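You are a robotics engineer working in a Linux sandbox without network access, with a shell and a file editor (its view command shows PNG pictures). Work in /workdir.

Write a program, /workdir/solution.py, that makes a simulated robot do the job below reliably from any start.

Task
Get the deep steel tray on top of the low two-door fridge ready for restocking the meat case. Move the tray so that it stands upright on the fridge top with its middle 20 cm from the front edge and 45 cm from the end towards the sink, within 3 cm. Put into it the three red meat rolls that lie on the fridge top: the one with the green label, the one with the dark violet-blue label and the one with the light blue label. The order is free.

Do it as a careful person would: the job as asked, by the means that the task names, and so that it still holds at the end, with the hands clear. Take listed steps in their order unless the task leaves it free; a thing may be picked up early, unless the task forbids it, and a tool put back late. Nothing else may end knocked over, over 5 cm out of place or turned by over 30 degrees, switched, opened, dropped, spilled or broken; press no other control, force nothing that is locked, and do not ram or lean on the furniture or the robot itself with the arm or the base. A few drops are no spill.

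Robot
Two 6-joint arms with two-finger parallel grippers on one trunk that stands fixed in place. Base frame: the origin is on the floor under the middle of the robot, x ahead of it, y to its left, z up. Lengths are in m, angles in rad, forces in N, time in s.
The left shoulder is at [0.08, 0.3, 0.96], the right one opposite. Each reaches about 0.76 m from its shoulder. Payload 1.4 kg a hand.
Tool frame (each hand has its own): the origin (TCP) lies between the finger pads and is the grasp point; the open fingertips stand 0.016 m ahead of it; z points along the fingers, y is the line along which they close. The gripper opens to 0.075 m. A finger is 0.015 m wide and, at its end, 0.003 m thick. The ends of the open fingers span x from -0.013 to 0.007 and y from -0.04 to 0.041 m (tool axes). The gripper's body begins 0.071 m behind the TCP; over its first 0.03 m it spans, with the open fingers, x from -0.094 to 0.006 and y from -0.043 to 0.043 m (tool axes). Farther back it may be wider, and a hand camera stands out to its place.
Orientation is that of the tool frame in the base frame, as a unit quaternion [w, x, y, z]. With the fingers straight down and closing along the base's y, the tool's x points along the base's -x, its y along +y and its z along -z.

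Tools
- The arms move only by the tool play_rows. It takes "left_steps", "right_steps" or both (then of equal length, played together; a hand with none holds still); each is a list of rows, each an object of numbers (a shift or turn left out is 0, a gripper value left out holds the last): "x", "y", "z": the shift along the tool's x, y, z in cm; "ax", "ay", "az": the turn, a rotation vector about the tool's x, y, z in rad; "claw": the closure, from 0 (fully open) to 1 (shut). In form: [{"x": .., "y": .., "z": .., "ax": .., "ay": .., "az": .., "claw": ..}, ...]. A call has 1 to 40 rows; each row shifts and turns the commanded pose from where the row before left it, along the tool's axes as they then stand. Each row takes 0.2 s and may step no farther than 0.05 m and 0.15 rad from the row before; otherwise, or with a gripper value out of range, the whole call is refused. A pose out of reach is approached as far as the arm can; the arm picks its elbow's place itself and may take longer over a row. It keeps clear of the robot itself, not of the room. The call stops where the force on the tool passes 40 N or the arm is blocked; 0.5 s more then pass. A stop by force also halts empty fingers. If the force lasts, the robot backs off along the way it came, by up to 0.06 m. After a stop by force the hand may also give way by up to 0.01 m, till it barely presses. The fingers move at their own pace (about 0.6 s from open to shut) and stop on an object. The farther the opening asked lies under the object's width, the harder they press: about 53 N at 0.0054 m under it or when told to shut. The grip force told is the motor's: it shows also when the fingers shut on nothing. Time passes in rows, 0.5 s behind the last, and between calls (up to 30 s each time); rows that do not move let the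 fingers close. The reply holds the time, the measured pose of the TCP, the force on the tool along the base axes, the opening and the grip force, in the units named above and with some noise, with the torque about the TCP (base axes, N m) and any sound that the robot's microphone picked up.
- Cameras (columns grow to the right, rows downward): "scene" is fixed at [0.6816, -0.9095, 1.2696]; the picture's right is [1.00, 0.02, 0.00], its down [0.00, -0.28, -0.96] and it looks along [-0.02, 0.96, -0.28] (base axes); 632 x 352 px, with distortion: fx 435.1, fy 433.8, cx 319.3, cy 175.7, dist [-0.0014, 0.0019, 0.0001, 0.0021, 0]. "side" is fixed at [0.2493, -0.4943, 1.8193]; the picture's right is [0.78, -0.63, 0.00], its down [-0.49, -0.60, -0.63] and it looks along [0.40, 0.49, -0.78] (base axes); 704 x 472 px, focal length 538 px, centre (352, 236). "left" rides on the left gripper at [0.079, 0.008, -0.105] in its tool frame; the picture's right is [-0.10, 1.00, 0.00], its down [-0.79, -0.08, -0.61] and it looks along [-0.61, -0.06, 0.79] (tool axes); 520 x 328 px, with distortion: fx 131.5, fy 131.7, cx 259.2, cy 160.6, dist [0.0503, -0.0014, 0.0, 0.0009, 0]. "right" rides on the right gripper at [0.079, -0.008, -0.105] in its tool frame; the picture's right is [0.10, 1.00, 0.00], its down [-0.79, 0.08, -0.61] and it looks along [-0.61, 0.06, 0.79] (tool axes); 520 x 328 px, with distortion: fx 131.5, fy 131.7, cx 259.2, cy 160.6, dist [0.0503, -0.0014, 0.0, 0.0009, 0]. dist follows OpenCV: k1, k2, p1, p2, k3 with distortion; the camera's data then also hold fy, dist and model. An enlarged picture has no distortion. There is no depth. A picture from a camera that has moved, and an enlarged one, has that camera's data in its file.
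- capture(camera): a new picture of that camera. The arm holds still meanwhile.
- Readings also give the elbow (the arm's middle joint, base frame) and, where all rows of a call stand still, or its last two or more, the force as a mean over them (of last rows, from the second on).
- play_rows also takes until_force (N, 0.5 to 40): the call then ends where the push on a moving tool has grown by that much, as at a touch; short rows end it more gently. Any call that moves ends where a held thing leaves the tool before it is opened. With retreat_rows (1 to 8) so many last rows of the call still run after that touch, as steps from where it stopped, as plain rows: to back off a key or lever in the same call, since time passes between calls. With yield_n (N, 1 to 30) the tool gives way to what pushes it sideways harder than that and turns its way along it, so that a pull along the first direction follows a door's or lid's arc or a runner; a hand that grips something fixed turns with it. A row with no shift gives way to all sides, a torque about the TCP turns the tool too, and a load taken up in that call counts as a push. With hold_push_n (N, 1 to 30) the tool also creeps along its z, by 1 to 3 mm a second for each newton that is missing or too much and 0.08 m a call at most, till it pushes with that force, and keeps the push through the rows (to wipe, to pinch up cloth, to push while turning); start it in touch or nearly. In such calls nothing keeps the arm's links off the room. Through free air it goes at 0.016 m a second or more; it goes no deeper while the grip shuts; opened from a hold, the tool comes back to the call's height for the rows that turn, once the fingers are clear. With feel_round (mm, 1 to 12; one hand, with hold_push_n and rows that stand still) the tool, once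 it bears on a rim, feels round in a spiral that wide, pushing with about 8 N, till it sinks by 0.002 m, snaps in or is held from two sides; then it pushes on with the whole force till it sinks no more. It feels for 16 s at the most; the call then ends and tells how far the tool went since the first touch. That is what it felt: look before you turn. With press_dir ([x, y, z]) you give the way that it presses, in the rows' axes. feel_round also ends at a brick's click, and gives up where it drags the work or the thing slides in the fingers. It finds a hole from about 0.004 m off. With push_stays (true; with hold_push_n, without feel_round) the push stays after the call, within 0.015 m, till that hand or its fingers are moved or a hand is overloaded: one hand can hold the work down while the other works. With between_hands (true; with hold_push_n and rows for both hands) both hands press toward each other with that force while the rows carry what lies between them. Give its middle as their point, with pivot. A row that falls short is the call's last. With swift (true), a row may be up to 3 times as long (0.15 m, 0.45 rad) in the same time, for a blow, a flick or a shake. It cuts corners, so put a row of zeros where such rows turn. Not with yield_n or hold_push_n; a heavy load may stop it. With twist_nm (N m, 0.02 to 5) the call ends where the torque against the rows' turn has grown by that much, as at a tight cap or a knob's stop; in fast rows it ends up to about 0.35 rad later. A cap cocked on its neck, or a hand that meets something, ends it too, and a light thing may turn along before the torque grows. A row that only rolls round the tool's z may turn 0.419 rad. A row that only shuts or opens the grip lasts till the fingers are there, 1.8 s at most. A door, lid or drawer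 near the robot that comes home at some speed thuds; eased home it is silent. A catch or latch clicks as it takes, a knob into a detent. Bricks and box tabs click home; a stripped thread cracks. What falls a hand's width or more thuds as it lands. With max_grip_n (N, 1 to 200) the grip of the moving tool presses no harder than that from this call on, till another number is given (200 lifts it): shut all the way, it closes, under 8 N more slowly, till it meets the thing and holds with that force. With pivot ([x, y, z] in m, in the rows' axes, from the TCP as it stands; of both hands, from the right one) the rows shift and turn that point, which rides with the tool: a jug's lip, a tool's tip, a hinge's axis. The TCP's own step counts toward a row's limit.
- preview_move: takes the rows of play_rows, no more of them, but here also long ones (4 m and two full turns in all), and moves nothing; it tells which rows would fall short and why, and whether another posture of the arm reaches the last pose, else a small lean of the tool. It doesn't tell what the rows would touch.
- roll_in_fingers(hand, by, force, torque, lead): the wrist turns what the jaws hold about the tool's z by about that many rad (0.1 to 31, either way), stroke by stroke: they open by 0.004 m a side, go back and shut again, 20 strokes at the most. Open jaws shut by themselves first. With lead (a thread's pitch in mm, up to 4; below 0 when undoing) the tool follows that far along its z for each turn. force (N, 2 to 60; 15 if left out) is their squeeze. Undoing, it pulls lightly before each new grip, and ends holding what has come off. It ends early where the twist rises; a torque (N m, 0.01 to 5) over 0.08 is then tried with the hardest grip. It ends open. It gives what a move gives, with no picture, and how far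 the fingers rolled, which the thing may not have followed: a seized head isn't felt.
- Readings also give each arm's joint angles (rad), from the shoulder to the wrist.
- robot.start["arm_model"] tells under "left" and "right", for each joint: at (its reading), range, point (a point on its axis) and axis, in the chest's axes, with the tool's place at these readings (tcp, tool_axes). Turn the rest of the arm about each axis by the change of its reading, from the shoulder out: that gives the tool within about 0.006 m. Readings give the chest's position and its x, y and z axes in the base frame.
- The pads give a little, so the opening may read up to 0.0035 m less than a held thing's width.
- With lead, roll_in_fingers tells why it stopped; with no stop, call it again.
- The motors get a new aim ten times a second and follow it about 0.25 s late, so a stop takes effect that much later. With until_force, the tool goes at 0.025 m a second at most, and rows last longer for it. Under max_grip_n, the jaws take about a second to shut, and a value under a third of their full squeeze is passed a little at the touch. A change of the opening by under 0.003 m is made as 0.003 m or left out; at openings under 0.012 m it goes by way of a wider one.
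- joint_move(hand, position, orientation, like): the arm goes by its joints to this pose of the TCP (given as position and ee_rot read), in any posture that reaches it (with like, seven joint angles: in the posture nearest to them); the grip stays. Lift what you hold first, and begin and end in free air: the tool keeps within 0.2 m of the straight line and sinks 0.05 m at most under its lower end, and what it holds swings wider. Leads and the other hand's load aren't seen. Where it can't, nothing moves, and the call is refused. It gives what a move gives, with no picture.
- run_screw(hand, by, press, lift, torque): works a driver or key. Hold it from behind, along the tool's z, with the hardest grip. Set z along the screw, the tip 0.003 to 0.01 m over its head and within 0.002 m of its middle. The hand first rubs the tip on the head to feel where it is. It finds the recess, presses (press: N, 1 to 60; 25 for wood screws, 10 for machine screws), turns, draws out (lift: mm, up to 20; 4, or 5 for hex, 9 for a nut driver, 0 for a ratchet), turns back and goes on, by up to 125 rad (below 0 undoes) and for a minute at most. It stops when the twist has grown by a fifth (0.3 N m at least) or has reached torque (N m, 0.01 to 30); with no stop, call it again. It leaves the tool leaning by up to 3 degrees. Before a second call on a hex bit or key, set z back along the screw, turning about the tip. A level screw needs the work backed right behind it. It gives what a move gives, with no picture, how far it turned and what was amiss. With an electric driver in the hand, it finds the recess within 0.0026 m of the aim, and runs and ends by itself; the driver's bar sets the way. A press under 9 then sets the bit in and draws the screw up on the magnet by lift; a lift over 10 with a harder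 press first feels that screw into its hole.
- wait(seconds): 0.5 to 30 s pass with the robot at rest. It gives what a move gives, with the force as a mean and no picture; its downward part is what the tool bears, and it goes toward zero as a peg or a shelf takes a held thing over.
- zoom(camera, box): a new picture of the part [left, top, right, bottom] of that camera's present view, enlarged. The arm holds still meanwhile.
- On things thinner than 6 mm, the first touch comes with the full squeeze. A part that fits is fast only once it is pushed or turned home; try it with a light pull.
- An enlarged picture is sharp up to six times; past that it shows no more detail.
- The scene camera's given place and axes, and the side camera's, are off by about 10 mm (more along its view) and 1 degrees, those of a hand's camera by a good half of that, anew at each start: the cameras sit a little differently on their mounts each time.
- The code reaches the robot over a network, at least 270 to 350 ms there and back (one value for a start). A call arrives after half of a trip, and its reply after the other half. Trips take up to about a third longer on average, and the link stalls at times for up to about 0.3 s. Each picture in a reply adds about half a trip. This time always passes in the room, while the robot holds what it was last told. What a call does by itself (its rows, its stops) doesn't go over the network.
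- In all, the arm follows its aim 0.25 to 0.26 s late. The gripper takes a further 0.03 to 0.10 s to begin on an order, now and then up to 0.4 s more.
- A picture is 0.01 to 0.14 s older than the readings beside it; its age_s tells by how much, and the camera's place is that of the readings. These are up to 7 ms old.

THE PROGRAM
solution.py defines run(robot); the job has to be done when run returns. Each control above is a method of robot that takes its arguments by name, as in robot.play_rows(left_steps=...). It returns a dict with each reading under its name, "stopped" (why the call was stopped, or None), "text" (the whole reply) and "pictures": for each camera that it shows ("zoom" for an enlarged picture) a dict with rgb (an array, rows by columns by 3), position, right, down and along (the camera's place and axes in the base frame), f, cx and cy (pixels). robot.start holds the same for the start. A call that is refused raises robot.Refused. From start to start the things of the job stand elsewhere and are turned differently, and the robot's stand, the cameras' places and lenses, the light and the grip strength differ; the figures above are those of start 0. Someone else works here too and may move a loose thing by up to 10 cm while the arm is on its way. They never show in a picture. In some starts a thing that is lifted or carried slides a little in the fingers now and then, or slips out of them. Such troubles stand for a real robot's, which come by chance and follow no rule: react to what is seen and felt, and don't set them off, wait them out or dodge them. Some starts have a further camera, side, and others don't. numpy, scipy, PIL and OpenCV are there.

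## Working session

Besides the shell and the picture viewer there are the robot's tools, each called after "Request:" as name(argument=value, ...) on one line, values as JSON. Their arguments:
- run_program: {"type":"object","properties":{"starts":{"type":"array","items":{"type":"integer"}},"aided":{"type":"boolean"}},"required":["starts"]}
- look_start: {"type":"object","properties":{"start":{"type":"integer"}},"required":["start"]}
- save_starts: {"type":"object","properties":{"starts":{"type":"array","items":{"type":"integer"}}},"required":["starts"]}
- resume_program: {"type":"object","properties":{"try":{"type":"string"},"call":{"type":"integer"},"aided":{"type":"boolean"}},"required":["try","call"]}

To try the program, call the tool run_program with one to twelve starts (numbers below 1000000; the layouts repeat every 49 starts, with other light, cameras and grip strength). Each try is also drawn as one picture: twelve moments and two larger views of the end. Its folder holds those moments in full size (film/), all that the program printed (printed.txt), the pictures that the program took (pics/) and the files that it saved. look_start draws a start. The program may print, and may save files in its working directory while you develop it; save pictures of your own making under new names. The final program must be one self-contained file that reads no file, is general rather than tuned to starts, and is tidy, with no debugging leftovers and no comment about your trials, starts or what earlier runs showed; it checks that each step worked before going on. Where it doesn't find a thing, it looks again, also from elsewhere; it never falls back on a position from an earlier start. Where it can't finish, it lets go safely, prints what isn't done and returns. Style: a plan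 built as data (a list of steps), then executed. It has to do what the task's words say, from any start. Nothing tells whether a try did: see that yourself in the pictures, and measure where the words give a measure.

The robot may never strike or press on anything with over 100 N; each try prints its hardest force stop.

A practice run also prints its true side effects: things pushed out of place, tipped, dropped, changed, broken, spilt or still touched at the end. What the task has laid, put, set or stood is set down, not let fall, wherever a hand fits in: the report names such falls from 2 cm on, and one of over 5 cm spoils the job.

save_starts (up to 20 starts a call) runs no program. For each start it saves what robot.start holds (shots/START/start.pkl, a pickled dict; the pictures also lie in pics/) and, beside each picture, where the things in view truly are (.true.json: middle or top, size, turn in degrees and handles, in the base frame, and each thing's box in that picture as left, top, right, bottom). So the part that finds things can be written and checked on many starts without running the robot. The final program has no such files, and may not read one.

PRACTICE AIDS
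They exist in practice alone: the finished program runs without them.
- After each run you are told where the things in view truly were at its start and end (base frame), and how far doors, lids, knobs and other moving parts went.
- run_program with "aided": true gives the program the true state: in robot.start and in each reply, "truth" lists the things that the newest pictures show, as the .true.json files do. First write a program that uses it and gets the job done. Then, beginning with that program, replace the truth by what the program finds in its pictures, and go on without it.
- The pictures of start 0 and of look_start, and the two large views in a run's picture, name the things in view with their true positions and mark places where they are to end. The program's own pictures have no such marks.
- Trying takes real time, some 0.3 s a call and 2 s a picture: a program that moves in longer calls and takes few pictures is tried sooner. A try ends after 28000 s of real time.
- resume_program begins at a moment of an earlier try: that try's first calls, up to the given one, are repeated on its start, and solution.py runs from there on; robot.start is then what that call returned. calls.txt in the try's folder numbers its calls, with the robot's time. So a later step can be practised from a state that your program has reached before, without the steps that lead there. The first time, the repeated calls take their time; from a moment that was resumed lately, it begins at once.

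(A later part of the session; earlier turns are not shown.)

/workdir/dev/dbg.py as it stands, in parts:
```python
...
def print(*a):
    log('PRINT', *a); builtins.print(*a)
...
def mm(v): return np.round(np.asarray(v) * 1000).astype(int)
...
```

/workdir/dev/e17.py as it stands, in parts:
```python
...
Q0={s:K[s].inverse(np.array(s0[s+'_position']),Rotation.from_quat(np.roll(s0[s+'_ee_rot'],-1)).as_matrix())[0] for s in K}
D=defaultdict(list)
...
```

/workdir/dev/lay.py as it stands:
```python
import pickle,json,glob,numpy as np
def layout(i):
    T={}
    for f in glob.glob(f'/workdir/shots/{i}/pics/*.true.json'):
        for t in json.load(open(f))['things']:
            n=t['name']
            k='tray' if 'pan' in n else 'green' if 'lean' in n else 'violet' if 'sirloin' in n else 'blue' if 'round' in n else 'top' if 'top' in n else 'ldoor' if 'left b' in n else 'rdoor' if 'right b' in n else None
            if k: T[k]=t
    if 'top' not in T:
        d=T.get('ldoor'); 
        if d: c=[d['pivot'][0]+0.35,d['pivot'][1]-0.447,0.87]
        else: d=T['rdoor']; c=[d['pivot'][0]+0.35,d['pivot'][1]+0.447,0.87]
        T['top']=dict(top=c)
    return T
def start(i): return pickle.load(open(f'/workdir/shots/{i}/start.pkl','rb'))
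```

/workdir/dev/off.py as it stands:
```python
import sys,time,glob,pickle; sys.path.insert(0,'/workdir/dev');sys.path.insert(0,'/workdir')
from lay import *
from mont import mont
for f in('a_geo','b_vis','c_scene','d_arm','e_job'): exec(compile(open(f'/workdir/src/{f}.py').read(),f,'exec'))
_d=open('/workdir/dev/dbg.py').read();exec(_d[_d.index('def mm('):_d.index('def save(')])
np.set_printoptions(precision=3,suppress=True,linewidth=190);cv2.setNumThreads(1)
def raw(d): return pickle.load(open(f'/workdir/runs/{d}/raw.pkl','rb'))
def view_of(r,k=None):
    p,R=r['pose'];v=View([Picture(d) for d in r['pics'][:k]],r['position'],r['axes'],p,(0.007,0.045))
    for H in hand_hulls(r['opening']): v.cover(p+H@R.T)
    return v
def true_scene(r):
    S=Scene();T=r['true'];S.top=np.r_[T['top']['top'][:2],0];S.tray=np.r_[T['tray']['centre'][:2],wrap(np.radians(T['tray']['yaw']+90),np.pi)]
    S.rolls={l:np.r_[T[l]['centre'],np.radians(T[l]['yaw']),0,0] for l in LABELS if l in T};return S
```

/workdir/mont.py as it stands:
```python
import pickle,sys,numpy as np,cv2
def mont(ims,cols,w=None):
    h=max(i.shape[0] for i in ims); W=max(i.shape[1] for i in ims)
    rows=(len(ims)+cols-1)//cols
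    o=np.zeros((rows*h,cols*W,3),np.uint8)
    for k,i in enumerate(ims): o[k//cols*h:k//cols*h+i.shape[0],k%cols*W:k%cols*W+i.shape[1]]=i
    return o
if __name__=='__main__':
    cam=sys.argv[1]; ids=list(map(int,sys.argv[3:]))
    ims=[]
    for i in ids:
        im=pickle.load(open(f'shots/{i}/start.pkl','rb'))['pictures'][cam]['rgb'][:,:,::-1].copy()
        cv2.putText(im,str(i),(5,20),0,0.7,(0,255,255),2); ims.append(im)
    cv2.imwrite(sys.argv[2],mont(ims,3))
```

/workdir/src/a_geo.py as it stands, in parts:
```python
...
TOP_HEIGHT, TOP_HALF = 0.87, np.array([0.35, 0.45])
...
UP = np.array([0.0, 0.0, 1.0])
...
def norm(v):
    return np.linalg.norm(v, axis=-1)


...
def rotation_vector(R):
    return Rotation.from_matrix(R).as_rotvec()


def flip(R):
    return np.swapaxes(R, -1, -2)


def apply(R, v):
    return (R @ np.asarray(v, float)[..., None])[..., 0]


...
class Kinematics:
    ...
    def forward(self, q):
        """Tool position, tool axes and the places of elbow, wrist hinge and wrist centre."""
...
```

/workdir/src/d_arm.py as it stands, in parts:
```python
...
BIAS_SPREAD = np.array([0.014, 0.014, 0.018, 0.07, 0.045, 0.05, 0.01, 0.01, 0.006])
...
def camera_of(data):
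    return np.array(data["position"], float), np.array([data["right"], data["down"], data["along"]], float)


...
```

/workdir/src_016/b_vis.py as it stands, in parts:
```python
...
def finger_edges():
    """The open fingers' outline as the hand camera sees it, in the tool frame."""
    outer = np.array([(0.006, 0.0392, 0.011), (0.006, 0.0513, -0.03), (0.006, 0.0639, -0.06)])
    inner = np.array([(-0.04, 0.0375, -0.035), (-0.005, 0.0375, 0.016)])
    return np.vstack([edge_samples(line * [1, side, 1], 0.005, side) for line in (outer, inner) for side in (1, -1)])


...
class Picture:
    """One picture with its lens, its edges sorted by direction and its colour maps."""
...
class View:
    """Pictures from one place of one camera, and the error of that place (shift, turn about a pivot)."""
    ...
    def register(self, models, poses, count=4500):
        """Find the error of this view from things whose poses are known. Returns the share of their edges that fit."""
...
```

```bash
cd /workdir && cat dev/e17.py; echo -----; cat dev/e7.py; echo ----; cat runs/019_start12/log.txt | cut -c1-230; cat runs/019_start12/calls.txt | cut -c1-120 | sed -n 1,400p | awk 'NR%1==0' | grep -n "" | sed -n '60,140p'
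```

```text
exec(open('/workdir/dev/off.py').read())
from collections import defaultdict
s0=start(0);K={s:Kinematics(s0['arm_model'][s],np.array(s0['chest position'])) for s in('left','right')}
Q0={s:K[s].inverse(np.array(s0[s+'_position']),Rotation.from_quat(np.roll(s0[s+'_ee_rot'],-1)).as_matrix())[0] for s in K}
D=defaultdict(list)
for f in sorted(glob.glob('/tmp/h_*.pkl')):
    for e in pickle.load(open(f,'rb')): D[e['d'],e['side']].append(e)
def fw(side,q,x):
    P,R,_=K[side].forward(q+x[:6]);return P+x[6:9],R
def resid(side,es,x,off=0):
    P,R=fw(side,np.array([e['q'] for e in es]),x);return np.array([e['p'] for e in es])+off-P,rotation_vector(np.array([e['R'] for e in es])@flip(R))
if __name__=='__main__':
  for key,es in D.items():
    h=[e for e in es if e['l']];off=np.r_[(es[0]['found']-es[0]['top'])[:2],0]
    if not h: continue
    a,_=resid(key[1],h,np.zeros(9));b,rb=resid(key[1],h,es[0]['bias'],off)
    x=least_squares(lambda x:np.r_[np.ravel(resid(key[1],es,x)[0])/.003,np.ravel(resid(key[1],es,x)[1])/.012,x/BIAS_SPREAD],np.zeros(9),x_scale=BIAS_SPREAD,loss='soft_l1',f_scale=2).x
    c,_=resid(key[1],h,x);home=fw(key[1],Q0[key[1]],x)[0]-K[key[1]].forward(Q0[key[1]])[0]
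    print(f'{key[0][3:]:9s}{key[1]:6s}',len(h),'raw',mm(np.median(a,0)),'run',mm(np.median(b,0)),dg(np.median(rb,0)),'all',mm(np.median(c,0)),np.degrees(x[:6]).round(1),mm(x[6:]),'home',mm(home),'| run',np.degrees(es[0]['bias'][:4]).round(1))
-----
exec(open('/workdir/dev/off.py').read())
s0=start(0);K={s:Kinematics(s0['arm_model'][s],np.array(s0['chest position'])) for s in('left','right')}
def like(v,label,pose,spin,err,skin):
    position,axes=v.camera(err);P=np.tile(pose,(len(err),1));P[:,5]=spin
    A,off=roll_axes(P),P[:,:3]-position
    seen=skin.points@np.float32(flip(axes@A))+np.float32(apply(axes,off))[:,None]
    facing=np.float32(-apply(flip(A),off))@skin.normals.T-dot(skin.points,skin.normals)
    ang=np.maximum(facing,0)*skin.areas/dot(seen,seen)**1.5;pic=v.pictures[0]
    row,col,vis=pic.index(pic.pixels(seen))
    return (ang*vis*pic.colours(label)[skin.kinds,row,col]).sum(-1)/(.0093/norm(pose[:3]-v.position)**2)
def true_error(r):
    S=true_scene(r);v=view_of(r);v.spread=np.repeat([.015,.07],3)
    if len(r['pics'])>1:
        v.register([TOP_EDGES,TRAY_EDGES],[S.top,S.tray]);adjust([v],[TOP_EDGES,TRAY_EDGES],[S.top,S.tray],[[1e-5]*3]*2);return v,S,None
    near=sorted(S.rolls,key=lambda l:norm(S.rolls[l][:3]-r['pose'][0]));near=[l for l in near if norm(S.rolls[l][:3]-r['pose'][0])<.35 and not S.in_tray(l)]
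    for l in near:
        S.rolls[l][3]=r['scene'][2][l][3]-wrap(r['scene'][2][l][3]-S.rolls[l][3],np.pi);S.rolls[l][5]=r['scene'][2][l][5]
    def cost(x,skin,slack):
        e=x[:,:6];c=.5*norm(e/v.spread)**2-v.support(TOP_EDGES,S.top,e,slack)[0]-v.support(TRAY_EDGES,S.tray,e,slack)[0]*.5
        for k,l in enumerate(near): c=c-(150 if k==0 else 60)*like(v,l,S.rolls[l],S.rolls[l][5]+x[:,6]*(k==0),e,skin)
        return c
    sp=np.r_[v.spread,.2]
    x=min((search(partial(cost,skin=COARSE_SKIN,slack=4.),around(np.zeros(7),sp,1500),sp/2,rounds=14) for _ in range(2)),key=lambda t:t[1])[0]
    x,c=search(partial(cost,skin=FINE_SKIN,slack=2.),around(x,sp/8,100),sp/6,rounds=16,count=80)
    v.error=x[:6];return v,S,near[0]
if __name__=='__main__':
  d=sys.argv[1];R=raw(d);ims=[];last={}
  for k,r in enumerate(R[:int(sys.argv[2])]):
    if r['load']: continue
    q=K[r['side']].inverse(*r['pose'])[0]
    if len(r['pics'])>1:
        if last.get(r['side'],0)>=2: continue
        last[r['side']]=last.get(r['side'],0)+1
    v,S,l=true_error(r);Rt=r['pose'][1]
    print(k,r['side'],l,'q',dg(q),'shift',mm(v.error[:3]),'rot',dg(v.error[3:]),'| tool',mm(Rt.T@v.error[:3]),dg(Rt.T@v.error[3:]),'mount',mm(Rt.T@(r['position']-r['pose'][0])),flush=True)
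    if l: ims.append(draw(v,v.pictures[0],S,1))
  cv2.imwrite(f'/tmp/e7_{d}.png',mont(ims,3))
----
    9   grip left 0.0 22.3
   21   grip right 0.0 22.1
   82 BEARINGS True left [ 0.1  0.2  1.7  0.3 -0.8  0.2][ 1 -5 -2] right [0.4 0.1 0.4 3.6 0.4 1.7][ 1 -4  5] top e[-9  0]0.2
   82    shares ['0.58', '0.65', '0.49', '0.76', '0.51', '0.64', '0.63', '0.64']
   97 SURVEY d01 #9  tray[654 234]0e[-1 -1]0 g[ 534 -244]82,s11,q0.48e[ 2 -2  1]0 v[ 381 -238]167,s12,q0.43e[ 3 -4  1]-1 l[ 774 -220]16,s10,q0.46e[ 0 -1  0]0
   97 MOVE TRAY [428 299]
  119   tray d02 #10  tray[654 234]0e[-1 -1]0 0.61
  126   down left [3.306, -0.316, 2.472, -0.016, -0.256, 1.0] miss [-1 -1  3] 1 cmd [ 2  1 -2]
  129   grip left 0.0165 56.2
  129   tray d03 #11  tray[652 232]1e[-3 -3]1 0.60
  138   slide [-224   67    0] [-223   69    1] [ 0 -2  0]
  141   open left [308 339 970] [ 2 -1  0] 0.0748
  158 SURVEY d04 #13  tray[435 300]0e[ 1 -1]0 g[ 535 -244]82,s12,q0.48e[ 3 -2  2]0 v[ 381 -237]167,s12,q0.44e[ 3 -3  2]-1 l[ 775 -219]15,s11,q0.46e[1 0 0]-1
  158 TAKE left violet-blue IntoTray
  174   roll d05 #14  v[ 374 -237]166,s25,q0.50e[-4 -3  0]-2 arm [ 2  6 -9] [1 0 0]
  183   down left [0.314, 0.001, 0.008, -0.193, -0.612, 0.006, -0.096, 0.0, -0.025, -0.201] miss [ 1 -1  1] 1 cmd [-2 -5 -4]
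  186   grip left 0.0616 44.6
  198    ! stopped in row 1 (left hand): the held thing left the tool; the commanded pose is now the measured one
  198 PRINT While putting the roll with the violet-blue label into the tray: the left arm was stopped: stopped in row 1 (left hand): the held thing left the tool; the commanded pose is now the measured one
  200   open left [ 435  230 1046] [0 0 0] 0.075
  212 SURVEY d06 #16  tray[434 300]0e[1 0]0 g[ 537 -244]83,s10,q0.48e[ 4 -2  0]1 v[410 230]180,s-2,q0.26e[ 5  0 -2]3 l[ 775 -218]16,s12,q0.46e[1 1 0]0
  212 TAKE right green BesideTray
  235   roll d07 #17  g[ 527 -242]82,s10,q0.46e[-6  0  0]0 arm [-2 -6  2] [ 0 -2  0]
  244   down right [0.189, -0.0, 0.0, 2.447, -0.121, -0.0, 0.0, 0.771, -0.001] miss [-1  1 -3] 0 cmd [-1  1 -1]
  247   grip right 0.0614 44.7
  258   down right [0.0, 0.0, 0.771, -0.0] miss [ 0 -1 12] 2 cmd [ 3  4 10]
  261   touch 913 899 cmd -24 [4.1, 4.8, 3.4]
  263   open right [388   0 899] [ 0 -1  0] 0.075
  348 SURVEY d08 #23  tray[434 300]0e[1 0]0 g[393  -6]44,s12,q0.47e[ 2 -2  0]0 v[409 229]177,s10,q0.39e[ 4 -1 -2]0 l[ 776 -220]16,s12,q0.45e[ 2 -1 -1]0
  348 TAKE left green IntoTray
  368   roll d09 #24  g[396 -16]44,s11,q0.51e[  4 -12   0]0 arm [ 2  6 -1] [0 2 0]
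  377   down left [0.198, -0.0, -0.0, 0.126, -0.118, -0.0, 0.09, 0.0, -0.025, 0.23] miss [0 1 1] 0 cmd [ 7 -2 -7]
  380   grip left 0.0616 44.3
  389   tray d10 #25  tray[432 297]0e[-1 -3]0 0.61
  389   load arm [-1  4  3] pitch 0 q0.13 e[-1 -1  4]0 0.0616
  398   down left [-0.0, 0.09, 0.0, -0.019, 0.23] miss [-1 -2  8] 1 cmd [7 4 7]
  401   touch 913 907 cmd -24 [3.2, -1.0, 9.4]
  403   open left [432 381 904] [ 1  0 -4] 0.0746
  416 SURVEY d11 #27  tray[434 300]0e[1 0]0 g[440 389]-1,s36,q0.48e[ 2  2 -2]-1 v[409 230]178,s-9,q0.23e[ 4  0 -1]1 l[ 776 -220]16,s8,q0.44e[ 2 -1  0]0
  416 TAKE right light blue BesideTray
  436   roll d12 #28  l[ 779 -217]15,s21,q0.55e[5 2 0]-1 arm [ 0 -4 -4] [-1  1 -1]
  446   down right [1.0, 0.007, 0.004, 0.485, -0.601, 0.0, -0.0, 0.769, -0.024] miss [ 6 -7 10] 3 cmd [-12  16 -29]
  446 PRINT While putting the roll with the light blue label into the tray: something is in the right hand's way
  461 SURVEY d13 #30  tray[434 300]0e[1 0]0 g[440 389]-1,s35,q0.48e[ 2  2 -2]-1 v[411 230]-179,s-2,q0.23e[ 6  0 -3]4 l[ 767 -214]11,s28,q0.39e[-2 -1  2]-1
  461 TAKE right light blue BesideTray
  480   roll d14 #31  l[ 768 -216]10,s-13,q0.52e[ 0 -3  0]-2 arm [-6 -6 -3] [-1  0  0]
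  485   roll d15 #32  l[ 777 -213]10,s3,q0.50e[8 0 0]-2 arm [ 0 -1 -6] [-1  1  0]
  494   down right [1.0, 0.007, 0.008, -0.16, -0.717, 0.0, -0.0, 0.648, 0.08] miss [ 3 -4 12] 2 cmd [ -9   5 -33]
  494 PRINT While putting the roll with the light blue label into the tray: something is in the right hand's way
  509 SURVEY d16 #34  tray[434 300]0e[1 0]0 g[439 390]-3,s43,q0.48e[1 3 0]-3 v[409 230]179,s2,q0.23e[ 4  0 -1]2 l[ 773 -211]10,s27,q0.39e[ 5  2 -3]-1
  509 TAKE right light blue NoneType
  524   roll d17 #35  l[ 767 -210]11,s25,q0.43e[-1  3  0]0 arm [-5 -7 -5] [-1  0 -2]
  531   down right [0.882, 0.055, 0.0, 1.346, -0.0] miss [ 2 -4 -1] 1 cmd [-4 12 -3]
  534   grip right 0.0631 43.7
  539   slide [-99 -12   0] [-101   -8   -3] [2 0 2]
  542   open right [ 618 -226  900] [-2  2 -1] 0.075
  556 SURVEY d18 #37  tray[434 301]0e[1 1]0 g[438 389]-1,s37,q0.48e[1 2 1]-1 v[410 230]179,s-9,q0.24e[ 5  0 -2]2 l[ 674 -218]11,s9,q0.46e[1 0 1]1
  556 TAKE right light blue BesideTray
  573   roll d19 #38  l[ 674 -216]10,s2,q0.49e[1 2 0]0 arm [-7 -5 -5] [-1  0 -1]
  581   down right [0.734, 0.0, 0.0, 1.449, -0.002, 0.0, -0.0, 0.769, -0.001] miss [ 2 -3  2] 1 cmd [-1  3 -4]
  583   grip right 0.0627 44.3
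  599   down right [-0.0, 0.0, 0.769, -0.001] miss [0 0 6] 2 cmd [12 12 15]
  602   touch 908 906 cmd -24 [-1.4, -1.1, 5.1]
  604   open right [400  12 906] [ 1  0 -4] 0.0748
  618 SURVEY d20 #40  tray[434 300]0e[1 0]0 g[440 389]-1,s38,q0.49e[ 2  2 -1]-1 v[409 230]179,s-7,q0.23e[ 4  0 -1]2 l[404   3]44,s13,q0.55e[2 0 1]1
  618 TAKE left light blue IntoTray
  634   roll d21 #41  l[407  -2]44,s6,q0.65e[ 4 -5  0]1 arm [-2 12  2] [1 0 0]
  643   down left [0.254, 0.0, 0.0, -0.159, -0.12, -0.0, 0.01, 0.0, -0.01, 0.029] miss [-2  2  1] 0 cmd [ 8 -3 -4]
  646   grip left 0.0614 45.6
  655   tray d22 #42  tray[426 291]2e[-7 -9]2 0.53
  655   load arm [ -7   1 -16] pitch 4 q0.24 e[-6 -5  0]0 0.0609
  660   tray d23 #43  tray[425 290]1e[ -8 -10]1 0.54
  660   load arm [ -5   4 -16] pitch 1 q0.25 e[-5 -4  0]0 0.0609
  669   down left [0.02, 0.01, 0.0, 0.12, 0.049] miss [ 1 -2  6] 1 cmd [8 3 8]
  672   touch 912 903 cmd -24 [3.4, -1.7, 7.4]
  675   open left [450 296 919] [ 1  0 -1] 0.075
  688 SURVEY d24 #45  tray[434 300]0e[1 0]0 g[440 390]-1,s38,q0.47e[ 2  3 -1]-1 v[409 230]179,s-8,q0.24e[ 4  0 -1]2 l[456 297]3,s33,q0.55e[ 0 -1  0]-2
  688 MOVE TRAY [489 129]
  705   tray d25 #46  tray[434 298]0e[ 1 -2]0 0.54
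  711   down left [-2.104, 0.581, -0.385, 0.594, -0.234, 1.0] miss [-2  2 -2] 0 cmd [ 3 -1 -3]
  713   grip left 0.0207 56.0
  713   tray d26 #47  tray[434 298]0e[ 1 -3]0 0.52
  723   slide [  55 -168    0] [  53 -154    4] [11 -1  2]
  726   open left [536 -11 967] [-4  1 -6] 0.0748
  741 SURVEY d27 #49  tray[483 160]1e[ 1 -1]0 g[486 249]0,s42,q0.46e[1 2 1]-1 v[460  88]178,s8,q0.36e[ 4 -2 -1]-1 l[505 159]7,s37,q0.55e[0 0 1]1
  741 MOVE TRAY [489 129]
  757   tray d28 #50  tray[484 159]1e[ 2 -2]0 0.49
  763   down left [-2.029, 0.283, -1.127, 0.585, -0.141, 1.0] miss [1 0 3] 1 cmd [ 5  0 -6]
  766   grip left 0.0189 56.0
  766   tray d29 #51  tray[483 159]1e[ 2 -2]0 0.48
  772   slide [  5 -30   0] [  2 -13   2] [9 2 1]
  775   open left [514 -11 968] [-4  1 -6] 0.075
  787 SURVEY d30 #53  tray[484 160]1e[2 0]0 g[486 246]1,s33,q0.45e[ 0 -1  1]0 v[461  87]178,s7,q0.36e[ 5 -2 -2]-1 l[505 158]6,s38,q0.53e[0 0 1]0
  787 MOVE TRAY [489 129]
  802   tray d31 #54  tray[484 159]1e[ 2 -1]0 0.51
  809   down left [-1.789, 0.273, 0.438, 0.582, -0.14, 1.0] miss [ 1  0 -1] 0 cmd [ 3  1 -4]
  812   grip left 0.0196 55.6
  812   tray d32 #55  tray[484 159]1e[ 2 -1]0 0.49
  818   slide [  5 -29   0] [  1 -13   1] [9 2 0]
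  822   open left [513 -12 964] [ -4   1 -10] 0.075
  832 SURVEY d33 #57  tray[484 160]1e[2 0]0 g[487 247]2,s37,q0.45e[1 0 0]1 v[462  88]179,s10,q0.36e[ 6 -1 -4]0 l[504 158]6,s37,q0.53e[-1  0  3]0
  832 MOVE TRAY [489 129]
  847   tray d34 #58  tray[484 160]1e[2 0]0 0.48
  854   down left [-1.849, 0.248, 0.278, 0.577, -0.142, 1.0] miss [-1  0 -4] 0 cmd [ 5  0 -2]
  857   grip left 0.0198 56.1
  857   tray d35 #59  tray[484 159]1e[ 2 -1]0 0.48
  863   slide [  5 -29   0] [  1 -11   1] [9 2 1]
  866   open left [512  -8 961] [-4  1 -5] 0.0748
  876 SURVEY d36 #61  tray[483 160]1e[2 0]0 g[484 246]2,s35,q0.46e[-2 -1  3]1 v[461  88]179,s6,q0.37e[ 5 -1 -2]0 l[505 158]7,s37,q0.54e[0 0 2]1
  876 MOVE TRAY [489 129]
  889   tray d37 #62  tray[484 160]1e[2 0]0 0.49
  897   down left [-1.181, 0.235, -0.019, 0.578, -0.139, 1.0] miss [ 1  0 -1] 0 cmd [ 4  2 -5]
  899   grip left 0.0196 55.5
  899   tray d38 #63  tray[484 160]1e[2 0]0 0.48
  906   slide [  5 -30   0] [  2 -12   1] [9 2 0]
  909   open left [511 -10 963] [-2  0 -4] 0.075
  919 SURVEY d39 #65  tray[484 160]1e[2 0]0 g[485 248]2,s39,q0.46e[-1  1  1]1 v[461  87]179,s10,q0.38e[ 5 -2 -3]0 l[504 158]7,s37,q0.53e[-1  0  3]1
  919 MOVE TRAY [489 129]
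  933   tray d40 #66  tray[484 160]1e[2 0]0 0.49
  939   down left [-2.096, 0.249, 0.144, 0.577, -0.14, 1.0] miss [ 0  1 -1] 0 cmd [ 4  0 -7]
  942   grip left 0.0198 56.2
  942   tray d41 #67  tray[484 160]1e[2 0]0 0.48
  949   slide [  5 -30   0] [  2 -10   1] [9 2 1]
  952   open left [511  -8 961] [-2  1 -5] 0.0748
  964 SURVEY d42 #69  tray[484 160]1e[2 0]0 g[486 247]1,s37,q0.46e[0 0 1]0 v[463  88]179,s7,q0.38e[ 6 -1 -3]0 l[504 158]8,s31,q0.56e[-1  0  2]2
  964 MOVE TRAY [489 129]
  978   tray d43 #70  tray[484 160]1e[2 0]0 0.49
  984   down left [-1.033, 0.253, 0.994, 0.578, -0.142, 1.0] miss [ 0  0 -1] 0 cmd [ 4  1 -7]
  987   grip left 0.0196 55.9
  987   tray d44 #71  tray[484 160]1e[ 2 -1]0 0.48
  993   slide [  5 -31   0] [  1 -13   1] [9 2 1]
  996   open left [511 -10 965] [ -3   0 -11] 0.0746
 1006 SURVEY d45 #73  tray[484 160]1e[ 2 -1]0 g[487 247]0,s36,q0.46e[ 1  0 -1]-1 v[461  88]178,s7,q0.37e[ 4 -2 -2]-1 l[505 158]7,s34,q0.54e[ 1 -1  2]1
 1006 MOVE TRAY [489 129]
 1020   tray d46 #74  tray[484 160]1e[ 2 -1]0 0.49
 1026   down left [-0.801, 0.226, -1.027, 0.573, -0.14, 1.0] miss [1 0 2] 1 cmd [ 2  1 -6]
 1029   grip left 0.0191 56.0
 1029   tray d47 #75  tray[484 160]1e[ 2 -1]0 0.49
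 1035   slide [  5 -30   0] [  1 -11   1] [10  1  1]
 1038   open left [510  -8 967] [-4  2 -2] 0.075
 1048 SURVEY d48 #77  tray[484 160]2e[2 0]1 g[486 247]1,s36,q0.46e[1 0 0]0 v[463  87]178,s10,q0.38e[ 7 -2 -3]-1 l[505 158]8,s37,q0.55e[-1  0  1]2
 1048 MOVE TRAY [489 129]
 1062   tray d49 #78  tray[484 160]1e[3 0]0 0.49
 1068   down left [-1.377, 0.222, -0.566, 0.571, -0.141, 1.0] miss [2 1 2] 1 cmd [ 0 -2 -7]
 1071   grip left 0.0191 56.4
 1071   tray d50 #79  tray[484 160]1e[2 0]0 0.49
 1077   slide [  5 -31   0] [  1 -13   3] [9 2 1]
 1081   open left [510 -11 968] [-4  2 -6] 0.0748
 1091 SURVEY d51 #81  tray[484 160]2e[1 0]1 g[485 247]1,s36,q0.45e[0 0 1]0 v[463  87]-180,s11,q0.36e[ 6 -2 -3]1 l[505 158]7,s37,q0.54e[ 0 -1  2]1
 1091 PRINT Not done: setting the tray at its place
 1091 cpu 181
60:60 155.7 s play_rows
61:61 156.1 s capture
62:62 156.7 s zoom
63:63 158.1 s play_rows
64:64 158.5 s capture
65:65 159.0 s zoom
66:66 172.7 s play_rows
67:67 174.0 s play_rows
68:68 174.4 s capture
69:69 178.5 s play_rows
70:70 180.0 s play_rows
71:71 181.9 s play_rows
72:72 183.2 s play_rows
73:73 184.8 s play_rows
74:74 185.9 s play_rows
75:75 188.4 s play_rows
76:76 194.6 s play_rows
77:77 197.5 s play_rows
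78:78 198.6 s play_rows
79:79 200.1 s play_rows
80:80 208.1 s play_rows
81:81 209.2 s joint_move
82:82 209.6 s capture
83:83 210.2 s zoom
84:84 211.6 s play_rows
85:85 211.9 s capture
86:86 212.5 s zoom
87:87 231.0 s play_rows
88:88 235.1 s play_rows
89:89 235.5 s capture
90:90 239.3 s play_rows
91:91 240.8 s play_rows
92:92 242.7 s play_rows
93:93 244.0 s play_rows
94:94 245.6 s play_rows
95:95 246.7 s play_rows
96:96 249.1 s play_rows
97:97 252.7 s play_rows
98:98 253.8 s play_rows
99:99 255.8 s play_rows
100:100 257.7 s play_rows
101:101 259.2 s play_rows
102:102 260.8 s play_rows
103:103 261.9 s play_rows
104:104 263.1 s play_rows
105:105 265.5 s play_rows
106:106 266.5 s play_rows
107:107 267.0 s capture
108:108 267.6 s zoom
109:109 269.0 s play_rows
110:110 277.0 s play_rows
111:111 277.4 s capture
112:112 278.0 s zoom
113:113 294.1 s play_rows
114:114 299.9 s play_rows
115:115 300.4 s capture
116:116 300.9 s zoom
117:117 310.1 s play_rows
118:118 316.0 s play_rows
119:119 316.4 s capture
120:120 316.9 s zoom
121:121 326.0 s play_rows
122:122 332.1 s play_rows
123:123 332.6 s capture
124:124 333.1 s zoom
125:125 342.3 s play_rows
126:126 348.3 s play_rows
127:127 348.7 s capture
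128:128 349.3 s zoom
129:129 367.4 s play_rows
130:130 368.5 s play_rows
131:131 368.9 s capture
132:132 372.6 s play_rows
133:133 374.4 s play_rows
134:134 376.1 s play_rows
135:135 377.3 s play_rows
136:136 378.8 s play_rows
137:137 380.0 s play_rows
138:138 382.7 s play_rows
139:139 387.8 s play_rows
140:140 388.9 s play_rows
```

```bash
cd /workdir && for d in runs/017_* runs/018_* runs/019_*; do echo $d; grep -E "MOVE TRAY|slide|down left \[[^]]*,[^]]*,[^]]*,[^]]*,[^]]*,[^],]*\] |SURVEY" $d/log.txt | awk '/MOVE TRAY/{m=1} m{print} /SURVEY/{m=0}' | grep -E "slide|down|SURVEY" | sed -E 's/ g\[.*//; s/miss.*//; s/SURVEY d[0-9]+ #[0-9]+//' | awk '{$1=""; printf "%s", $0} /tray/{print ""}' | tail -n 3 | cut -c1-170; done
```

```text
runs/017_start11
 down left [2.393, -0.575, 2.207, -0.037, -0.346, 1.0] slide [-203 115 0] [-203 116 1] [ 0 -3 -1] tray[494 298]-2e[2 0]0
 down left [2.068, 0.511, 0.813, 0.357, -0.027, 1.0] slide [ 55 -218 0] [ 54 -217 0] [2 1 2] tray[549 86]-1e[2 0]0
runs/017_start14
 down left [3.141, 0.098, 1.952, -0.014, -0.128, 1.0] slide [-45 -5 0] [-47 -5 0] [ 1 -4 1] tray[491 306]2e[2 0]0
 down left [1.44, 0.527, 0.867, 0.309, -0.1, 1.0] slide [ 58 -174 0] [ 57 -174 -1] [1 1 2] tray[554 137]4e[2 0]0
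runs/017_start24
 down left [-3.721, -0.825, -0.417, -0.072, 0.124, 1.0] slide [-41 32 0] [-44 35 0] [-1 -4 -1] tray[483 302]-2e[3 1]-1
 down left [1.892, 0.727, -1.229, 0.247, 0.038, 1.0] slide [ 65 -169 0] [ 62 -168 -2] [2 3 0] tray[542 138]-2e[2 1]0
runs/017_start42
 down left [-2.73, -0.999, 0.36, 0.072, -0.182, 1.0] slide [-73 68 0] [-72 69 1] [-2 -3 0] tray[445 299]-1e[ 3 -1]0
 down left [1.305, 0.484, 0.915, 0.271, 0.044, 1.0] slide [ 56 -216 0] [ 54 -218 -2] [1 1 0] tray[495 79]-1e[2 1]0
runs/018_start10
 down left [3.072, 0.781, 0.065, -0.08, -0.206, 1.0] tray[516 287]0e[ 3 -1]0
 down left [1.124, 0.99, -0.38, 0.331, -0.009, 1.0] slide [ 87 -153 0] [ 85 -152 1] [0 2 2] tray[603 138]2e[2 0]0
runs/018_start27
 down left [-2.999, -0.096, -2.072, 0.011, 0.207, 1.0] slide [-198 17 0] [-198 17 2] [ 0 -2 -1] tray[437 298]-1e[ 1 -1]0
 down left [1.697, 0.66, -0.518, 0.167, 0.036, 1.0] slide [ 60 -169 0] [ 58 -167 -1] [-1 1 -1] tray[488 131]-3e[ 1 -2]0
runs/018_start39
 down left [-3.562, -0.825, -1.933, -0.015, 0.251, 1.0] slide [-177 142 0] [-177 145 1] [ 0 -4 -2] tray[444 300]-3e[3 1]-1
 down left [1.12, 0.952, -0.364, 0.228, 0.046, 1.0] slide [ 60 -126 0] [ 57 -126 -1] [-1 3 0] tray[498 174]-3e[1 2]0
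runs/018_start44
 down left [-2.691, -0.507, -1.957, 0.093, 0.429, 1.0] slide [-176 87 0] [-177 88 -1] [ 0 -3 -3] tray[542 293]-3e[2 1]0
 down left [1.541, 0.917, 0.275, 0.383, 0.002, 1.0] slide [ 51 -109 0] [ 49 -109 0] [0 2 1] tray[593 187]-2e[2 1]0
runs/018_start7
 down left [2.73, -0.703, 1.95, -0.013, -0.196, 1.0] slide [-137 88 0] [-136 89 1] [-1 -2 0] tray[441 299]0e[3 0]0
 down left [1.101, 0.498, 1.115, 0.244, 0.026, 1.0] slide [ 63 -219 0] [ 62 -218 -1] [-1 2 0] tray[497 83]0e[2 1]0
runs/018_start9
 down left [2.84, -0.796, 2.146, -0.001, -0.192, 1.0] slide [-124 91 0] [-122 92 -2] [-1 -3 0] tray[441 299]0e[1 0]0
 down left [1.203, 0.441, 0.16, 0.266, 0.009, 1.0] slide [ 56 -214 0] [ 56 -213 0] [0 1 0] tray[496 87]0e[ 2 -1]0
runs/019_start12
 down left [-1.033, 0.253, 0.994, 0.578, -0.142, 1.0] slide [ 5 -31 0] [ 1 -13 1] [9 2 1] tray[484 160]1e[ 2 -1]0
 down left [-0.801, 0.226, -1.027, 0.573, -0.14, 1.0] slide [ 5 -30 0] [ 1 -11 1] [10 1 1] tray[484 160]2e[2 0]1
 down left [-1.377, 0.222, -0.566, 0.571, -0.141, 1.0] slide [ 5 -31 0] [ 1 -13 3] [9 2 1] tray[484 160]2e[1 0]1
runs/019_start13
 down left [-3.748, -0.765, 1.167, -0.022, -0.263, 1.0] slide [-141 104 0] [-140 104 2] [-1 -2 -1] tray[450 301]-1e[3 1]0
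 down left [1.888, 0.664, 1.43, 0.355, -0.044, 1.0] slide [ 56 -160 0] [ 54 -157 0] [2 3 1] tray[504 146]0e[2 1]0
runs/019_start15
 down left [3.521, -0.109, 2.57, 0.005, -0.273, 1.0] slide [-158 18 0] [-158 20 -2] [ 0 -3 0] tray[494 304]0e[2 0]0
 down left [1.658, 0.531, 1.52, 0.346, -0.057, 1.0] slide [ 55 -183 0] [ 54 -183 0] [1 0 2] tray[554 125]2e[2 0]0
runs/019_start17
 down left [-3.152, -0.583, -1.383, 0.042, 0.271, 1.0] slide [-158 89 0] [-157 89 -1] [-1 -3 -2] tray[486 294]-3e[ 1 -1]0
 down left [1.839, 0.871, 0.373, 0.281, -0.009, 1.0] slide [ 61 -145 0] [ 60 -148 -1] [-1 2 0] tray[545 147]-3e[2 0]0
runs/019_start18
 down left [-2.897, -0.51, -1.945, 0.019, 0.212, 1.0] slide [-163 77 0] [-163 78 1] [-1 -4 -2] tray[484 296]-2e[ 1 -2]0
 down left [0.857, 0.547, 0.487, 0.234, 0.025, 1.0] slide [ 60 -219 0] [ 59 -219 0] [0 1 0] tray[541 79]-2e[2 0]1
runs/019_start19
 down left [3.304, -0.533, -1.105, 0.024, 0.226, 1.0] tray[558 256]0e[-1 0]0
 down left [2.762, -0.378, -1.317, -0.001, 0.198, 1.0] slide [-123 44 0] [-124 47 2] [-2 -4 -2] tray[439 297]-2e[ 1 -1]0
 down left [1.719, 0.538, 0.375, 0.261, 0.037, 1.0] slide [ 59 -217 0] [ 57 -215 0] [5 2 1] tray[496 90]-2e[ 1 -1]0
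runs/019_start21
 down left [3.714, -0.514, 1.343, -0.04, -0.406, 1.0] slide [-238 120 0] [-238 122 2] [ 0 -3 -1] tray[499 303]-2e[3 1]0
 down left [2.084, 0.602, -0.296, 0.328, -0.073, 1.0] slide [ 53 -173 0] [ 51 -171 0] [2 2 2] tray[556 138]1e[2 1]0
runs/019_start25
 down left [1.357, 0.263, 0.69, 0.256, 0.011, 1.0] slide [-14 91 0] [-14 91 0] [-3 0 -1] tray[478 299]0e[3 2]0
 down left [2.017, 0.609, -0.797, 0.293, -0.099, 1.0] slide [ 62 -177 0] [ 61 -177 -1] [2 2 1] tray[541 126]1e[2 2]0
```

```bash
cd /workdir && export OMP_NUM_THREADS=1 OPENBLAS_NUM_THREADS=1 && cat > dev/e20.py <<'EOF'
__name__='x'
exec(open('/workdir/dev/e17.py').read())
def fw2(side,q,x):
    P,R,_=K[side].forward(q+x[:6]);return P+x[6:9]+apply(R,x[9:12]),R
def res2(side,es,x,off,pivot=False):
    q=np.array([e['q'] for e in es]);P,R=fw2(side,q,x);dp=np.array([e['p'] for e in es])+off-P;dr=rotation_vector(np.array([e['R'] for e in es])@flip(R))
    if pivot: dp=dp+np.cross(dr,np.r_[es[0]['found'][:2]-[.1,0],.9]-P)*pivot
    return dp,dr
def ev(sp,sxy,sz,st,wp,wr,home,pivot,loss='soft_l1',show=False):
    out=[]
    for key,es in D.items():
        side=key[1];h=[e for e in es if e['l']];l=[e for e in es if e['k']<8];off=np.r_[(es[0]['found']-es[0]['top'])[:2],0]
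        if not h: continue
        def f(x):
            a,b=res2(side,l,x,off,pivot)
            hm=fw2(side,Q0[side],np.r_[x[:9],x[9:]*(home==2)])[0]-K[side].forward(Q0[side])[0] if home else x[6:9]
            return np.r_[np.ravel(a)/wp,np.ravel(b)/wr,x[:6]/sp,hm/[sxy,sxy,sz],x[9:]/st]
        x=least_squares(f,np.zeros(12),x_scale=.01,loss=loss,f_scale=2).x
        out.append(np.median(res2(side,h,x,off)[0],0))
        if show: print(key,mm(out[-1]),np.degrees(x[:6]).round(1),mm(x[6:]))
    n=norm(np.array(out));return f'{n.mean()*1e3:.1f} {mm(np.sort(n)[-6:])} mean {np.round(np.mean(out,0)*1e3,1)} sd {np.round(np.std(out,0)*1e3,1)}'
old=BIAS_SPREAD[:6];new=np.radians([.4,.4,.6,2.2,1.3,2.5]);mid=np.radians([.5,.5,.7,3,2,2.5])
for name,a in dict(cur=(old,.01,.006,1e-5,.003,.012,0,0),tool=(old,.01,.006,.005,.003,.012,0,0),home=(old,.007,.002,1e-5,.003,.012,1,0),both=(old,.007,.002,.005,.003,.012,1,0),both2=(old,.007,.002,.005,.003,.012,2,0),
   new=(new,.007,.002,.005,.003,.012,1,0),new2=(new,.007,.002,.005,.003,.012,2,0),newp=(new,.007,.002,.005,.002,.005,1,1),newp2=(new,.007,.002,.005,.002,.005,2,1),newt=(new,.007,.002,.005,.002,.005,1,0),mid=(mid,.007,.002,.005,.002,.005,1,0),nohome=(new,.01,.006,.005,.002,.005,0,0)).items():
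    print(name,ev(*a),flush=True)
EOF
python3 dev/e20.py
```

```text
cur 9.3 [14 14 16 19 20 26] mean [0.  0.1 1.5] sd [5.5 7.  5.8]
tool 5.9 [ 8  8 10 10 15 16] mean [-0.8 -3.4 -0.7] sd [3.2 2.8 3.7]
home 8.9 [11 14 16 20 21 23] mean [-0.1  0.1  0.9] sd [5.7 6.7 5.1]
both 5.5 [ 9  9 10 10 13 17] mean [-0.9 -3.  -0.9] sd [3.2 2.8 3.6]
both2 6.1 [ 9 11 11 12 14 15] mean [-0.5 -2.3 -0.3] sd [3.5 3.1 4.6]
new 5.5 [ 8  9  9 10 13 17] mean [-0.6 -3.1 -1.2] sd [3.1 2.7 3.4]
new2 6.0 [ 9  9 10 11 14 15] mean [-0.2 -2.4 -0.4] sd [3.5 3.  4.2]
newp 7.3 [12 12 12 13 14 15] mean [-3.6 -2.2 -3.3] sd [3.1 3.6 3.7]
newp2 7.1 [11 11 11 12 13 14] mean [-2.6 -1.8 -2.5] sd [3.8 3.7 4. ]
newt 6.0 [ 9  9 10 11 14 17] mean [-0.9 -3.6 -1. ] sd [3.2 2.9 3.7]
mid 6.0 [ 9 10 10 11 14 17] mean [-1.  -3.5 -0.9] sd [3.2 2.9 3.8]
nohome 6.3 [ 9  9 10 10 15 16] mean [-0.9 -3.7 -0.9] sd [3.3 3.  3.9]
```

```bash
cd /workdir && export OMP_NUM_THREADS=1 OPENBLAS_NUM_THREADS=1 && cat > dev/e21.py <<'EOF'
__name__='x'
src=open('/workdir/dev/e20.py').read().split('old=BIAS')[0];exec(src)
X=[];M=[]
for key,es in D.items():
    side=key[1];R=raw(key[0]);r=next(r for r in R if r['side']==side);p,Rt=r['pose'];m=Rt.T@(r['position']-p)-[.079,.008*(1 if side=='left' else -1),-.105]
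    def f(x):
        a,b=res2(side,es,x,0)
        return np.r_[np.ravel(a)/.003,np.ravel(b)/.012,x[:6]/BIAS_SPREAD[:6],x[6:9]/.006,x[9:]/.008]
    x=least_squares(f,np.zeros(12),x_scale=.01,loss='soft_l1',f_scale=2).x
    print(key,'tool',mm(x[9:]),'mount',mm(m),np.degrees(x[:6]).round(1));X.append(x[9:]);M.append(m)
X=np.array(X);M=np.array(M);print(X.mean(0)*1e3,X.std(0)*1e3,M.mean(0)*1e3,M.std(0)*1e3,[np.polyfit(M[:,i],X[:,i],1)[0].round(2) for i in range(3)],[np.corrcoef(M[:,i],X[:,i])[0,1].round(2) for i in range(3)])
EOF
python3 dev/e21.py
```

```text
('017_start11', 'left') tool [-9  2  2] mount [1 1 0] [ 0.5  0.2 -0.1 -1.2 -1.2  1.8]
('017_start11', 'right') tool [2 0 2] mount [ 0 -1  0] [ 0.4 -0.2  0.2 -1.  -1.6 -0.2]
('017_start14', 'left') tool [ 3  1 -9] mount [1 0 0] [ 0.6  0.5 -0.3  0.3 -1.2 -0.7]
('017_start14', 'right') tool [-3  4  5] mount [ 0 -1  0] [-0.5  0.1 -0.4  1.8  0.5  5.1]
('017_start24', 'left') tool [-3  4  3] mount [ 0  0 -1] [0.1 0.2 0.3 1.3 0.5 3.1]
('017_start24', 'right') tool [-8  4 -1] mount [ 0 -1  0] [-0.2  0.1  1.7  9.2  2.3 -1.7]
('017_start42', 'left') tool [ 2  2 -4] mount [0 0 0] [-0.3  0.2 -0.1 -3.5  2.2  0. ]
('017_start42', 'right') tool [-8  0 -2] mount [0 0 0] [-0.8 -0.1  0.2 -0.3  2.2  2. ]
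('018_start10', 'left') tool [ 0  4 -1] mount [-1  0 -1] [ 0.4  0.  -0.4 -3.6 -1.5  2.9]
('018_start10', 'right') tool [-4  2 12] mount [0 0 0] [-0.5 -0.1 -0.2 -1.8  1.1  0.2]
('018_start27', 'left') tool [ 4 -1 -4] mount [1 0 0] [ 0.7  0.6 -0.2  1.9 -0.5  0. ]
('018_start27', 'right') tool [ 5  3 -9] mount [0 0 0] [-0.4 -0.1  0.1 -1.4  1.7 -1.2]
('018_start39', 'left') tool [-1  0  1] mount [0 0 0] [-0.2  0.2  0.2 -1.9  0.9 -1.4]
('018_start39', 'right') tool [ -4  -5 -12] mount [ 2 -1  1] [ 0.3  0.  -0.1 -0.5 -0.5 -2.5]
('018_start44', 'left') tool [-2  1 -1] mount [0 0 1] [-0.3  0.2 -0.1 -3.4  1.1 -0.5]
('018_start44', 'right') tool [ 3  4 -2] mount [0 0 0] [ 0.1 -0.5  0.8  2.4  0.3  0.9]
('018_start7', 'left') tool [ 4 -4  2] mount [0 0 0] [ 0.5  0.5 -0.1 -2.3 -0.8 -1.1]
('018_start7', 'right') tool [ 3 -2 -7] mount [0 0 0] [ 0.1  0.1 -0.5  2.1 -0.   1.1]
('018_start9', 'left') tool [ 0 -3 -6] mount [1 0 0] [ 0.3  0.2 -0.3 -1.8 -0.8  0.7]
('018_start9', 'right') tool [-5 -3  2] mount [0 0 0] [ 0.5 -0.   0.3  1.8 -0.9 -2.7]
('019_start12', 'left') tool [-5 10 10] mount [0 0 0] [ 0.4  0.4 -0.2  2.1 -0.9  0.8]
('019_start12', 'right') tool [ 4 -3 -7] mount [ 0 -1 -1] [ 0.1 -0.   0.5  3.7  0.1  1.6]
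('019_start13', 'left') tool [-8  3 -1] mount [ 0  0 -1] [-0.3 -0.   0.1 -5.4  0.3 -0. ]
('019_start13', 'right') tool [  8   2 -11] mount [0 0 0] [ 0.5 -0.  -0.4 -1.  -2.3  4.2]
('019_start15', 'left') tool [ 1 -1  7] mount [1 0 0] [ 0.6  0.4 -0.  -2.4 -1.5 -3.5]
('019_start15', 'right') tool [-8  5 11] mount [ 0 -1  0] [-0.3 -0.   0.3  0.8  0.2 -1.4]
('019_start17', 'left') tool [ 6  5 -8] mount [0 0 0] [-0.5  0.1 -0.3 -2.1  1.8  3.7]
('019_start17', 'right') tool [ 0 -3 16] mount [ 0  0 -1] [ 0.3 -0.2 -0.3  1.3 -1.7  3.8]
('019_start18', 'left') tool [ 0 -3  1] mount [ 0  0 -1] [ 0.2  0.7  0.3  3.3 -0.3  0.3]
('019_start18', 'right') tool [-2  3 -3] mount [0 0 0] [-0.2  0.  -0.4  2.1 -0.1  2.7]
('019_start19', 'left') tool [-16  -3   4] mount [4 1 2] [-0.3  0.6  0.1  1.1  2.2  1.3]
('019_start19', 'right') tool [ 3  7 -7] mount [0 0 0] [-0.5 -0.  -0.2 -1.   1.6  0.4]
('019_start21', 'left') tool [-2  1  3] mount [0 0 0] [ 0.2  0.5  0.2  0.5 -0.3 -5.6]
('019_start21', 'right') tool [  4   0 -11] mount [ 0  0 -2] [ 0.2  0.3  0.5 -2.3 -1.1  3.5]
('019_start25', 'left') tool [ 0 -2  2] mount [ 0  0 -1] [ 0.8  0.6  0.3  2.1 -0.6  0.3]
('019_start25', 'right') tool [-8  1  5] mount [0 0 0] [-0.5 -0.2  0.1  0.4  1.1 -1.1]
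[-1.206  0.976 -0.492] [5.052 3.288 6.657] [ 0.283 -0.148 -0.048] [0.775 0.428 0.699] [np.float64(-3.07), np.float64(0.05), np.float64(-0.2)] [np.float64(-0.47), np.float64(0.01), np.float64(-0.02)]
```

```bash
cd /workdir && export OMP_NUM_THREADS=1 OPENBLAS_NUM_THREADS=1 && cat dev/off.py; ls shots | head -60 | tr '\n' ' '; cat > dev/e22.py <<'EOF'
exec(open('/workdir/dev/off.py').read())
ims=[]
for n in sorted(map(int,__import__('os').listdir('/workdir/shots')))[:12]:
    s=start(n)
    for side in('left','right'):
        d=s['pictures'][side];p=np.array(s[side+'_position']);R=Rotation.from_quat(np.roll(s[side+'_ee_rot'],-1)).as_matrix()
        pos,ax=camera_of(d);pos=R.T@(pos-p);v=View([Picture(d)],pos+TOP_HEIGHT*UP,ax@R,pos+TOP_HEIGHT*UP,(.004,.001));q=v.register([finger_edges()],[np.zeros(3)])
        print(n,side,'told',mm(pos),np.round(ax@R,3)[2],'learned',mm(pos+v.error[:3]),'%.2f'%q,d['f'],d['cx'],d['cy'])
EOF
python3 dev/e22.py
```

```text
import sys,time,glob,pickle; sys.path.insert(0,'/workdir/dev');sys.path.insert(0,'/workdir')
from lay import *
from mont import mont
for f in('a_geo','b_vis','c_scene','d_arm','e_job'): exec(compile(open(f'/workdir/src/{f}.py').read(),f,'exec'))
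_d=open('/workdir/dev/dbg.py').read();exec(_d[_d.index('def mm('):_d.index('def save(')])
np.set_printoptions(precision=3,suppress=True,linewidth=190);cv2.setNumThreads(1)
def raw(d): return pickle.load(open(f'/workdir/runs/{d}/raw.pkl','rb'))
def view_of(r,k=None):
    p,R=r['pose'];v=View([Picture(d) for d in r['pics'][:k]],r['position'],r['axes'],p,(0.007,0.045))
    for H in hand_hulls(r['opening']): v.cover(p+H@R.T)
    return v
def true_scene(r):
    S=Scene();T=r['true'];S.top=np.r_[T['top']['top'][:2],0];S.tray=np.r_[T['tray']['centre'][:2],wrap(np.radians(T['tray']['yaw']+90),np.pi)]
    S.rolls={l:np.r_[T[l]['centre'],np.radians(T[l]['yaw']),0,0] for l in LABELS if l in T};return S
0 1 10 11 12 13 14 15 16 17 18 19 2 20 21 22 23 24 25 26 27 28 29 3 30 31 32 33 34 35 36 37 38 39 4 40 41 42 43 44 45 46 47 48 49 5 50 51 52 53 54 55 56 57 58 59 6 7 8 9 0 left told [  79    9 -105] [-0.609 -0.06   0.791] learned [  79    9 -102] 0.95 131.5 259.2 160.6
0 right told [  79   -8 -106] [-0.608  0.06   0.791] learned [  82  -10 -102] 0.82 131.5 259.2 160.6
1 left told [  79    7 -105] [-0.608 -0.059  0.791] learned [  77   11 -108] 0.94 131.5 259.2 160.6
1 right told [  79   -7 -105] [-0.607  0.06   0.793] learned [  87  -11 -110] 0.80 131.5 259.2 160.6
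2 left told [  79    8 -105] [-0.609 -0.06   0.791] learned [  79    8 -101] 0.95 131.5 259.2 160.6
2 right told [  79   -8 -105] [-0.608  0.059  0.792] learned [  73   -6 -106] 0.92 131.5 259.2 160.6
3 left told [  79    7 -105] [-0.61  -0.059  0.79 ] learned [  79   11 -103] 0.95 131.5 259.2 160.6
3 right told [  79   -7 -106] [-0.609  0.059  0.791] learned [  83   -2 -106] 0.87 131.5 259.2 160.6
4 left told [  79    8 -105] [-0.609 -0.058  0.791] learned [  81   -2 -103] 0.95 131.5 259.2 160.6
4 right told [  79   -8 -105] [-0.609  0.06   0.791] learned [  82   -6 -104] 0.87 131.5 259.2 160.6
5 left told [  80    8 -105] [-0.61 -0.06  0.79] learned [  82    8 -106] 0.94 131.5 259.2 160.6
5 right told [  79   -8 -106] [-0.608  0.059  0.792] learned [  75    1 -102] 0.88 131.5 259.2 160.6
6 left told [  79    8 -105] [-0.61  -0.058  0.79 ] learned [  82    6 -106] 0.95 131.5 259.2 160.6
6 right told [  80   -7 -105] [-0.611  0.059  0.79 ] learned [  79   -6 -101] 0.90 131.5 259.2 160.6
7 left told [  79    7 -105] [-0.609 -0.061  0.791] learned [  81    4 -103] 0.94 131.5 259.2 160.6
7 right told [  79   -7 -105] [-0.608  0.06   0.791] learned [  81  -10 -115] 0.95 131.5 259.2 160.6
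8 left told [  79    7 -105] [-0.608 -0.06   0.791] learned [ 81   4 -99] 0.93 131.5 259.2 160.6
8 right told [  79   -7 -105] [-0.609  0.061  0.791] learned [  87   -6 -109] 0.90 131.5 259.2 160.6
9 left told [  79    8 -105] [-0.609 -0.055  0.791] learned [  79    3 -109] 0.93 131.5 259.2 160.6
9 right told [  79   -8 -105] [-0.608  0.063  0.791] learned [ 74 -11 -99] 0.94 131.5 259.2 160.6
10 left told [  80    8 -105] [-0.607 -0.06   0.792] learned [  77   10 -107] 0.92 131.5 259.2 160.6
10 right told [  79   -7 -105] [-0.609  0.06   0.791] learned [ 76  -7 -94] 0.87 131.5 259.2 160.6
11 left told [  79    8 -105] [-0.609 -0.058  0.791] learned [  69    9 -103] 0.93 131.5 259.2 160.6
11 right told [  79   -9 -105] [-0.608  0.062  0.791] learned [  81   -9 -103] 0.89 131.5 259.2 160.6
```

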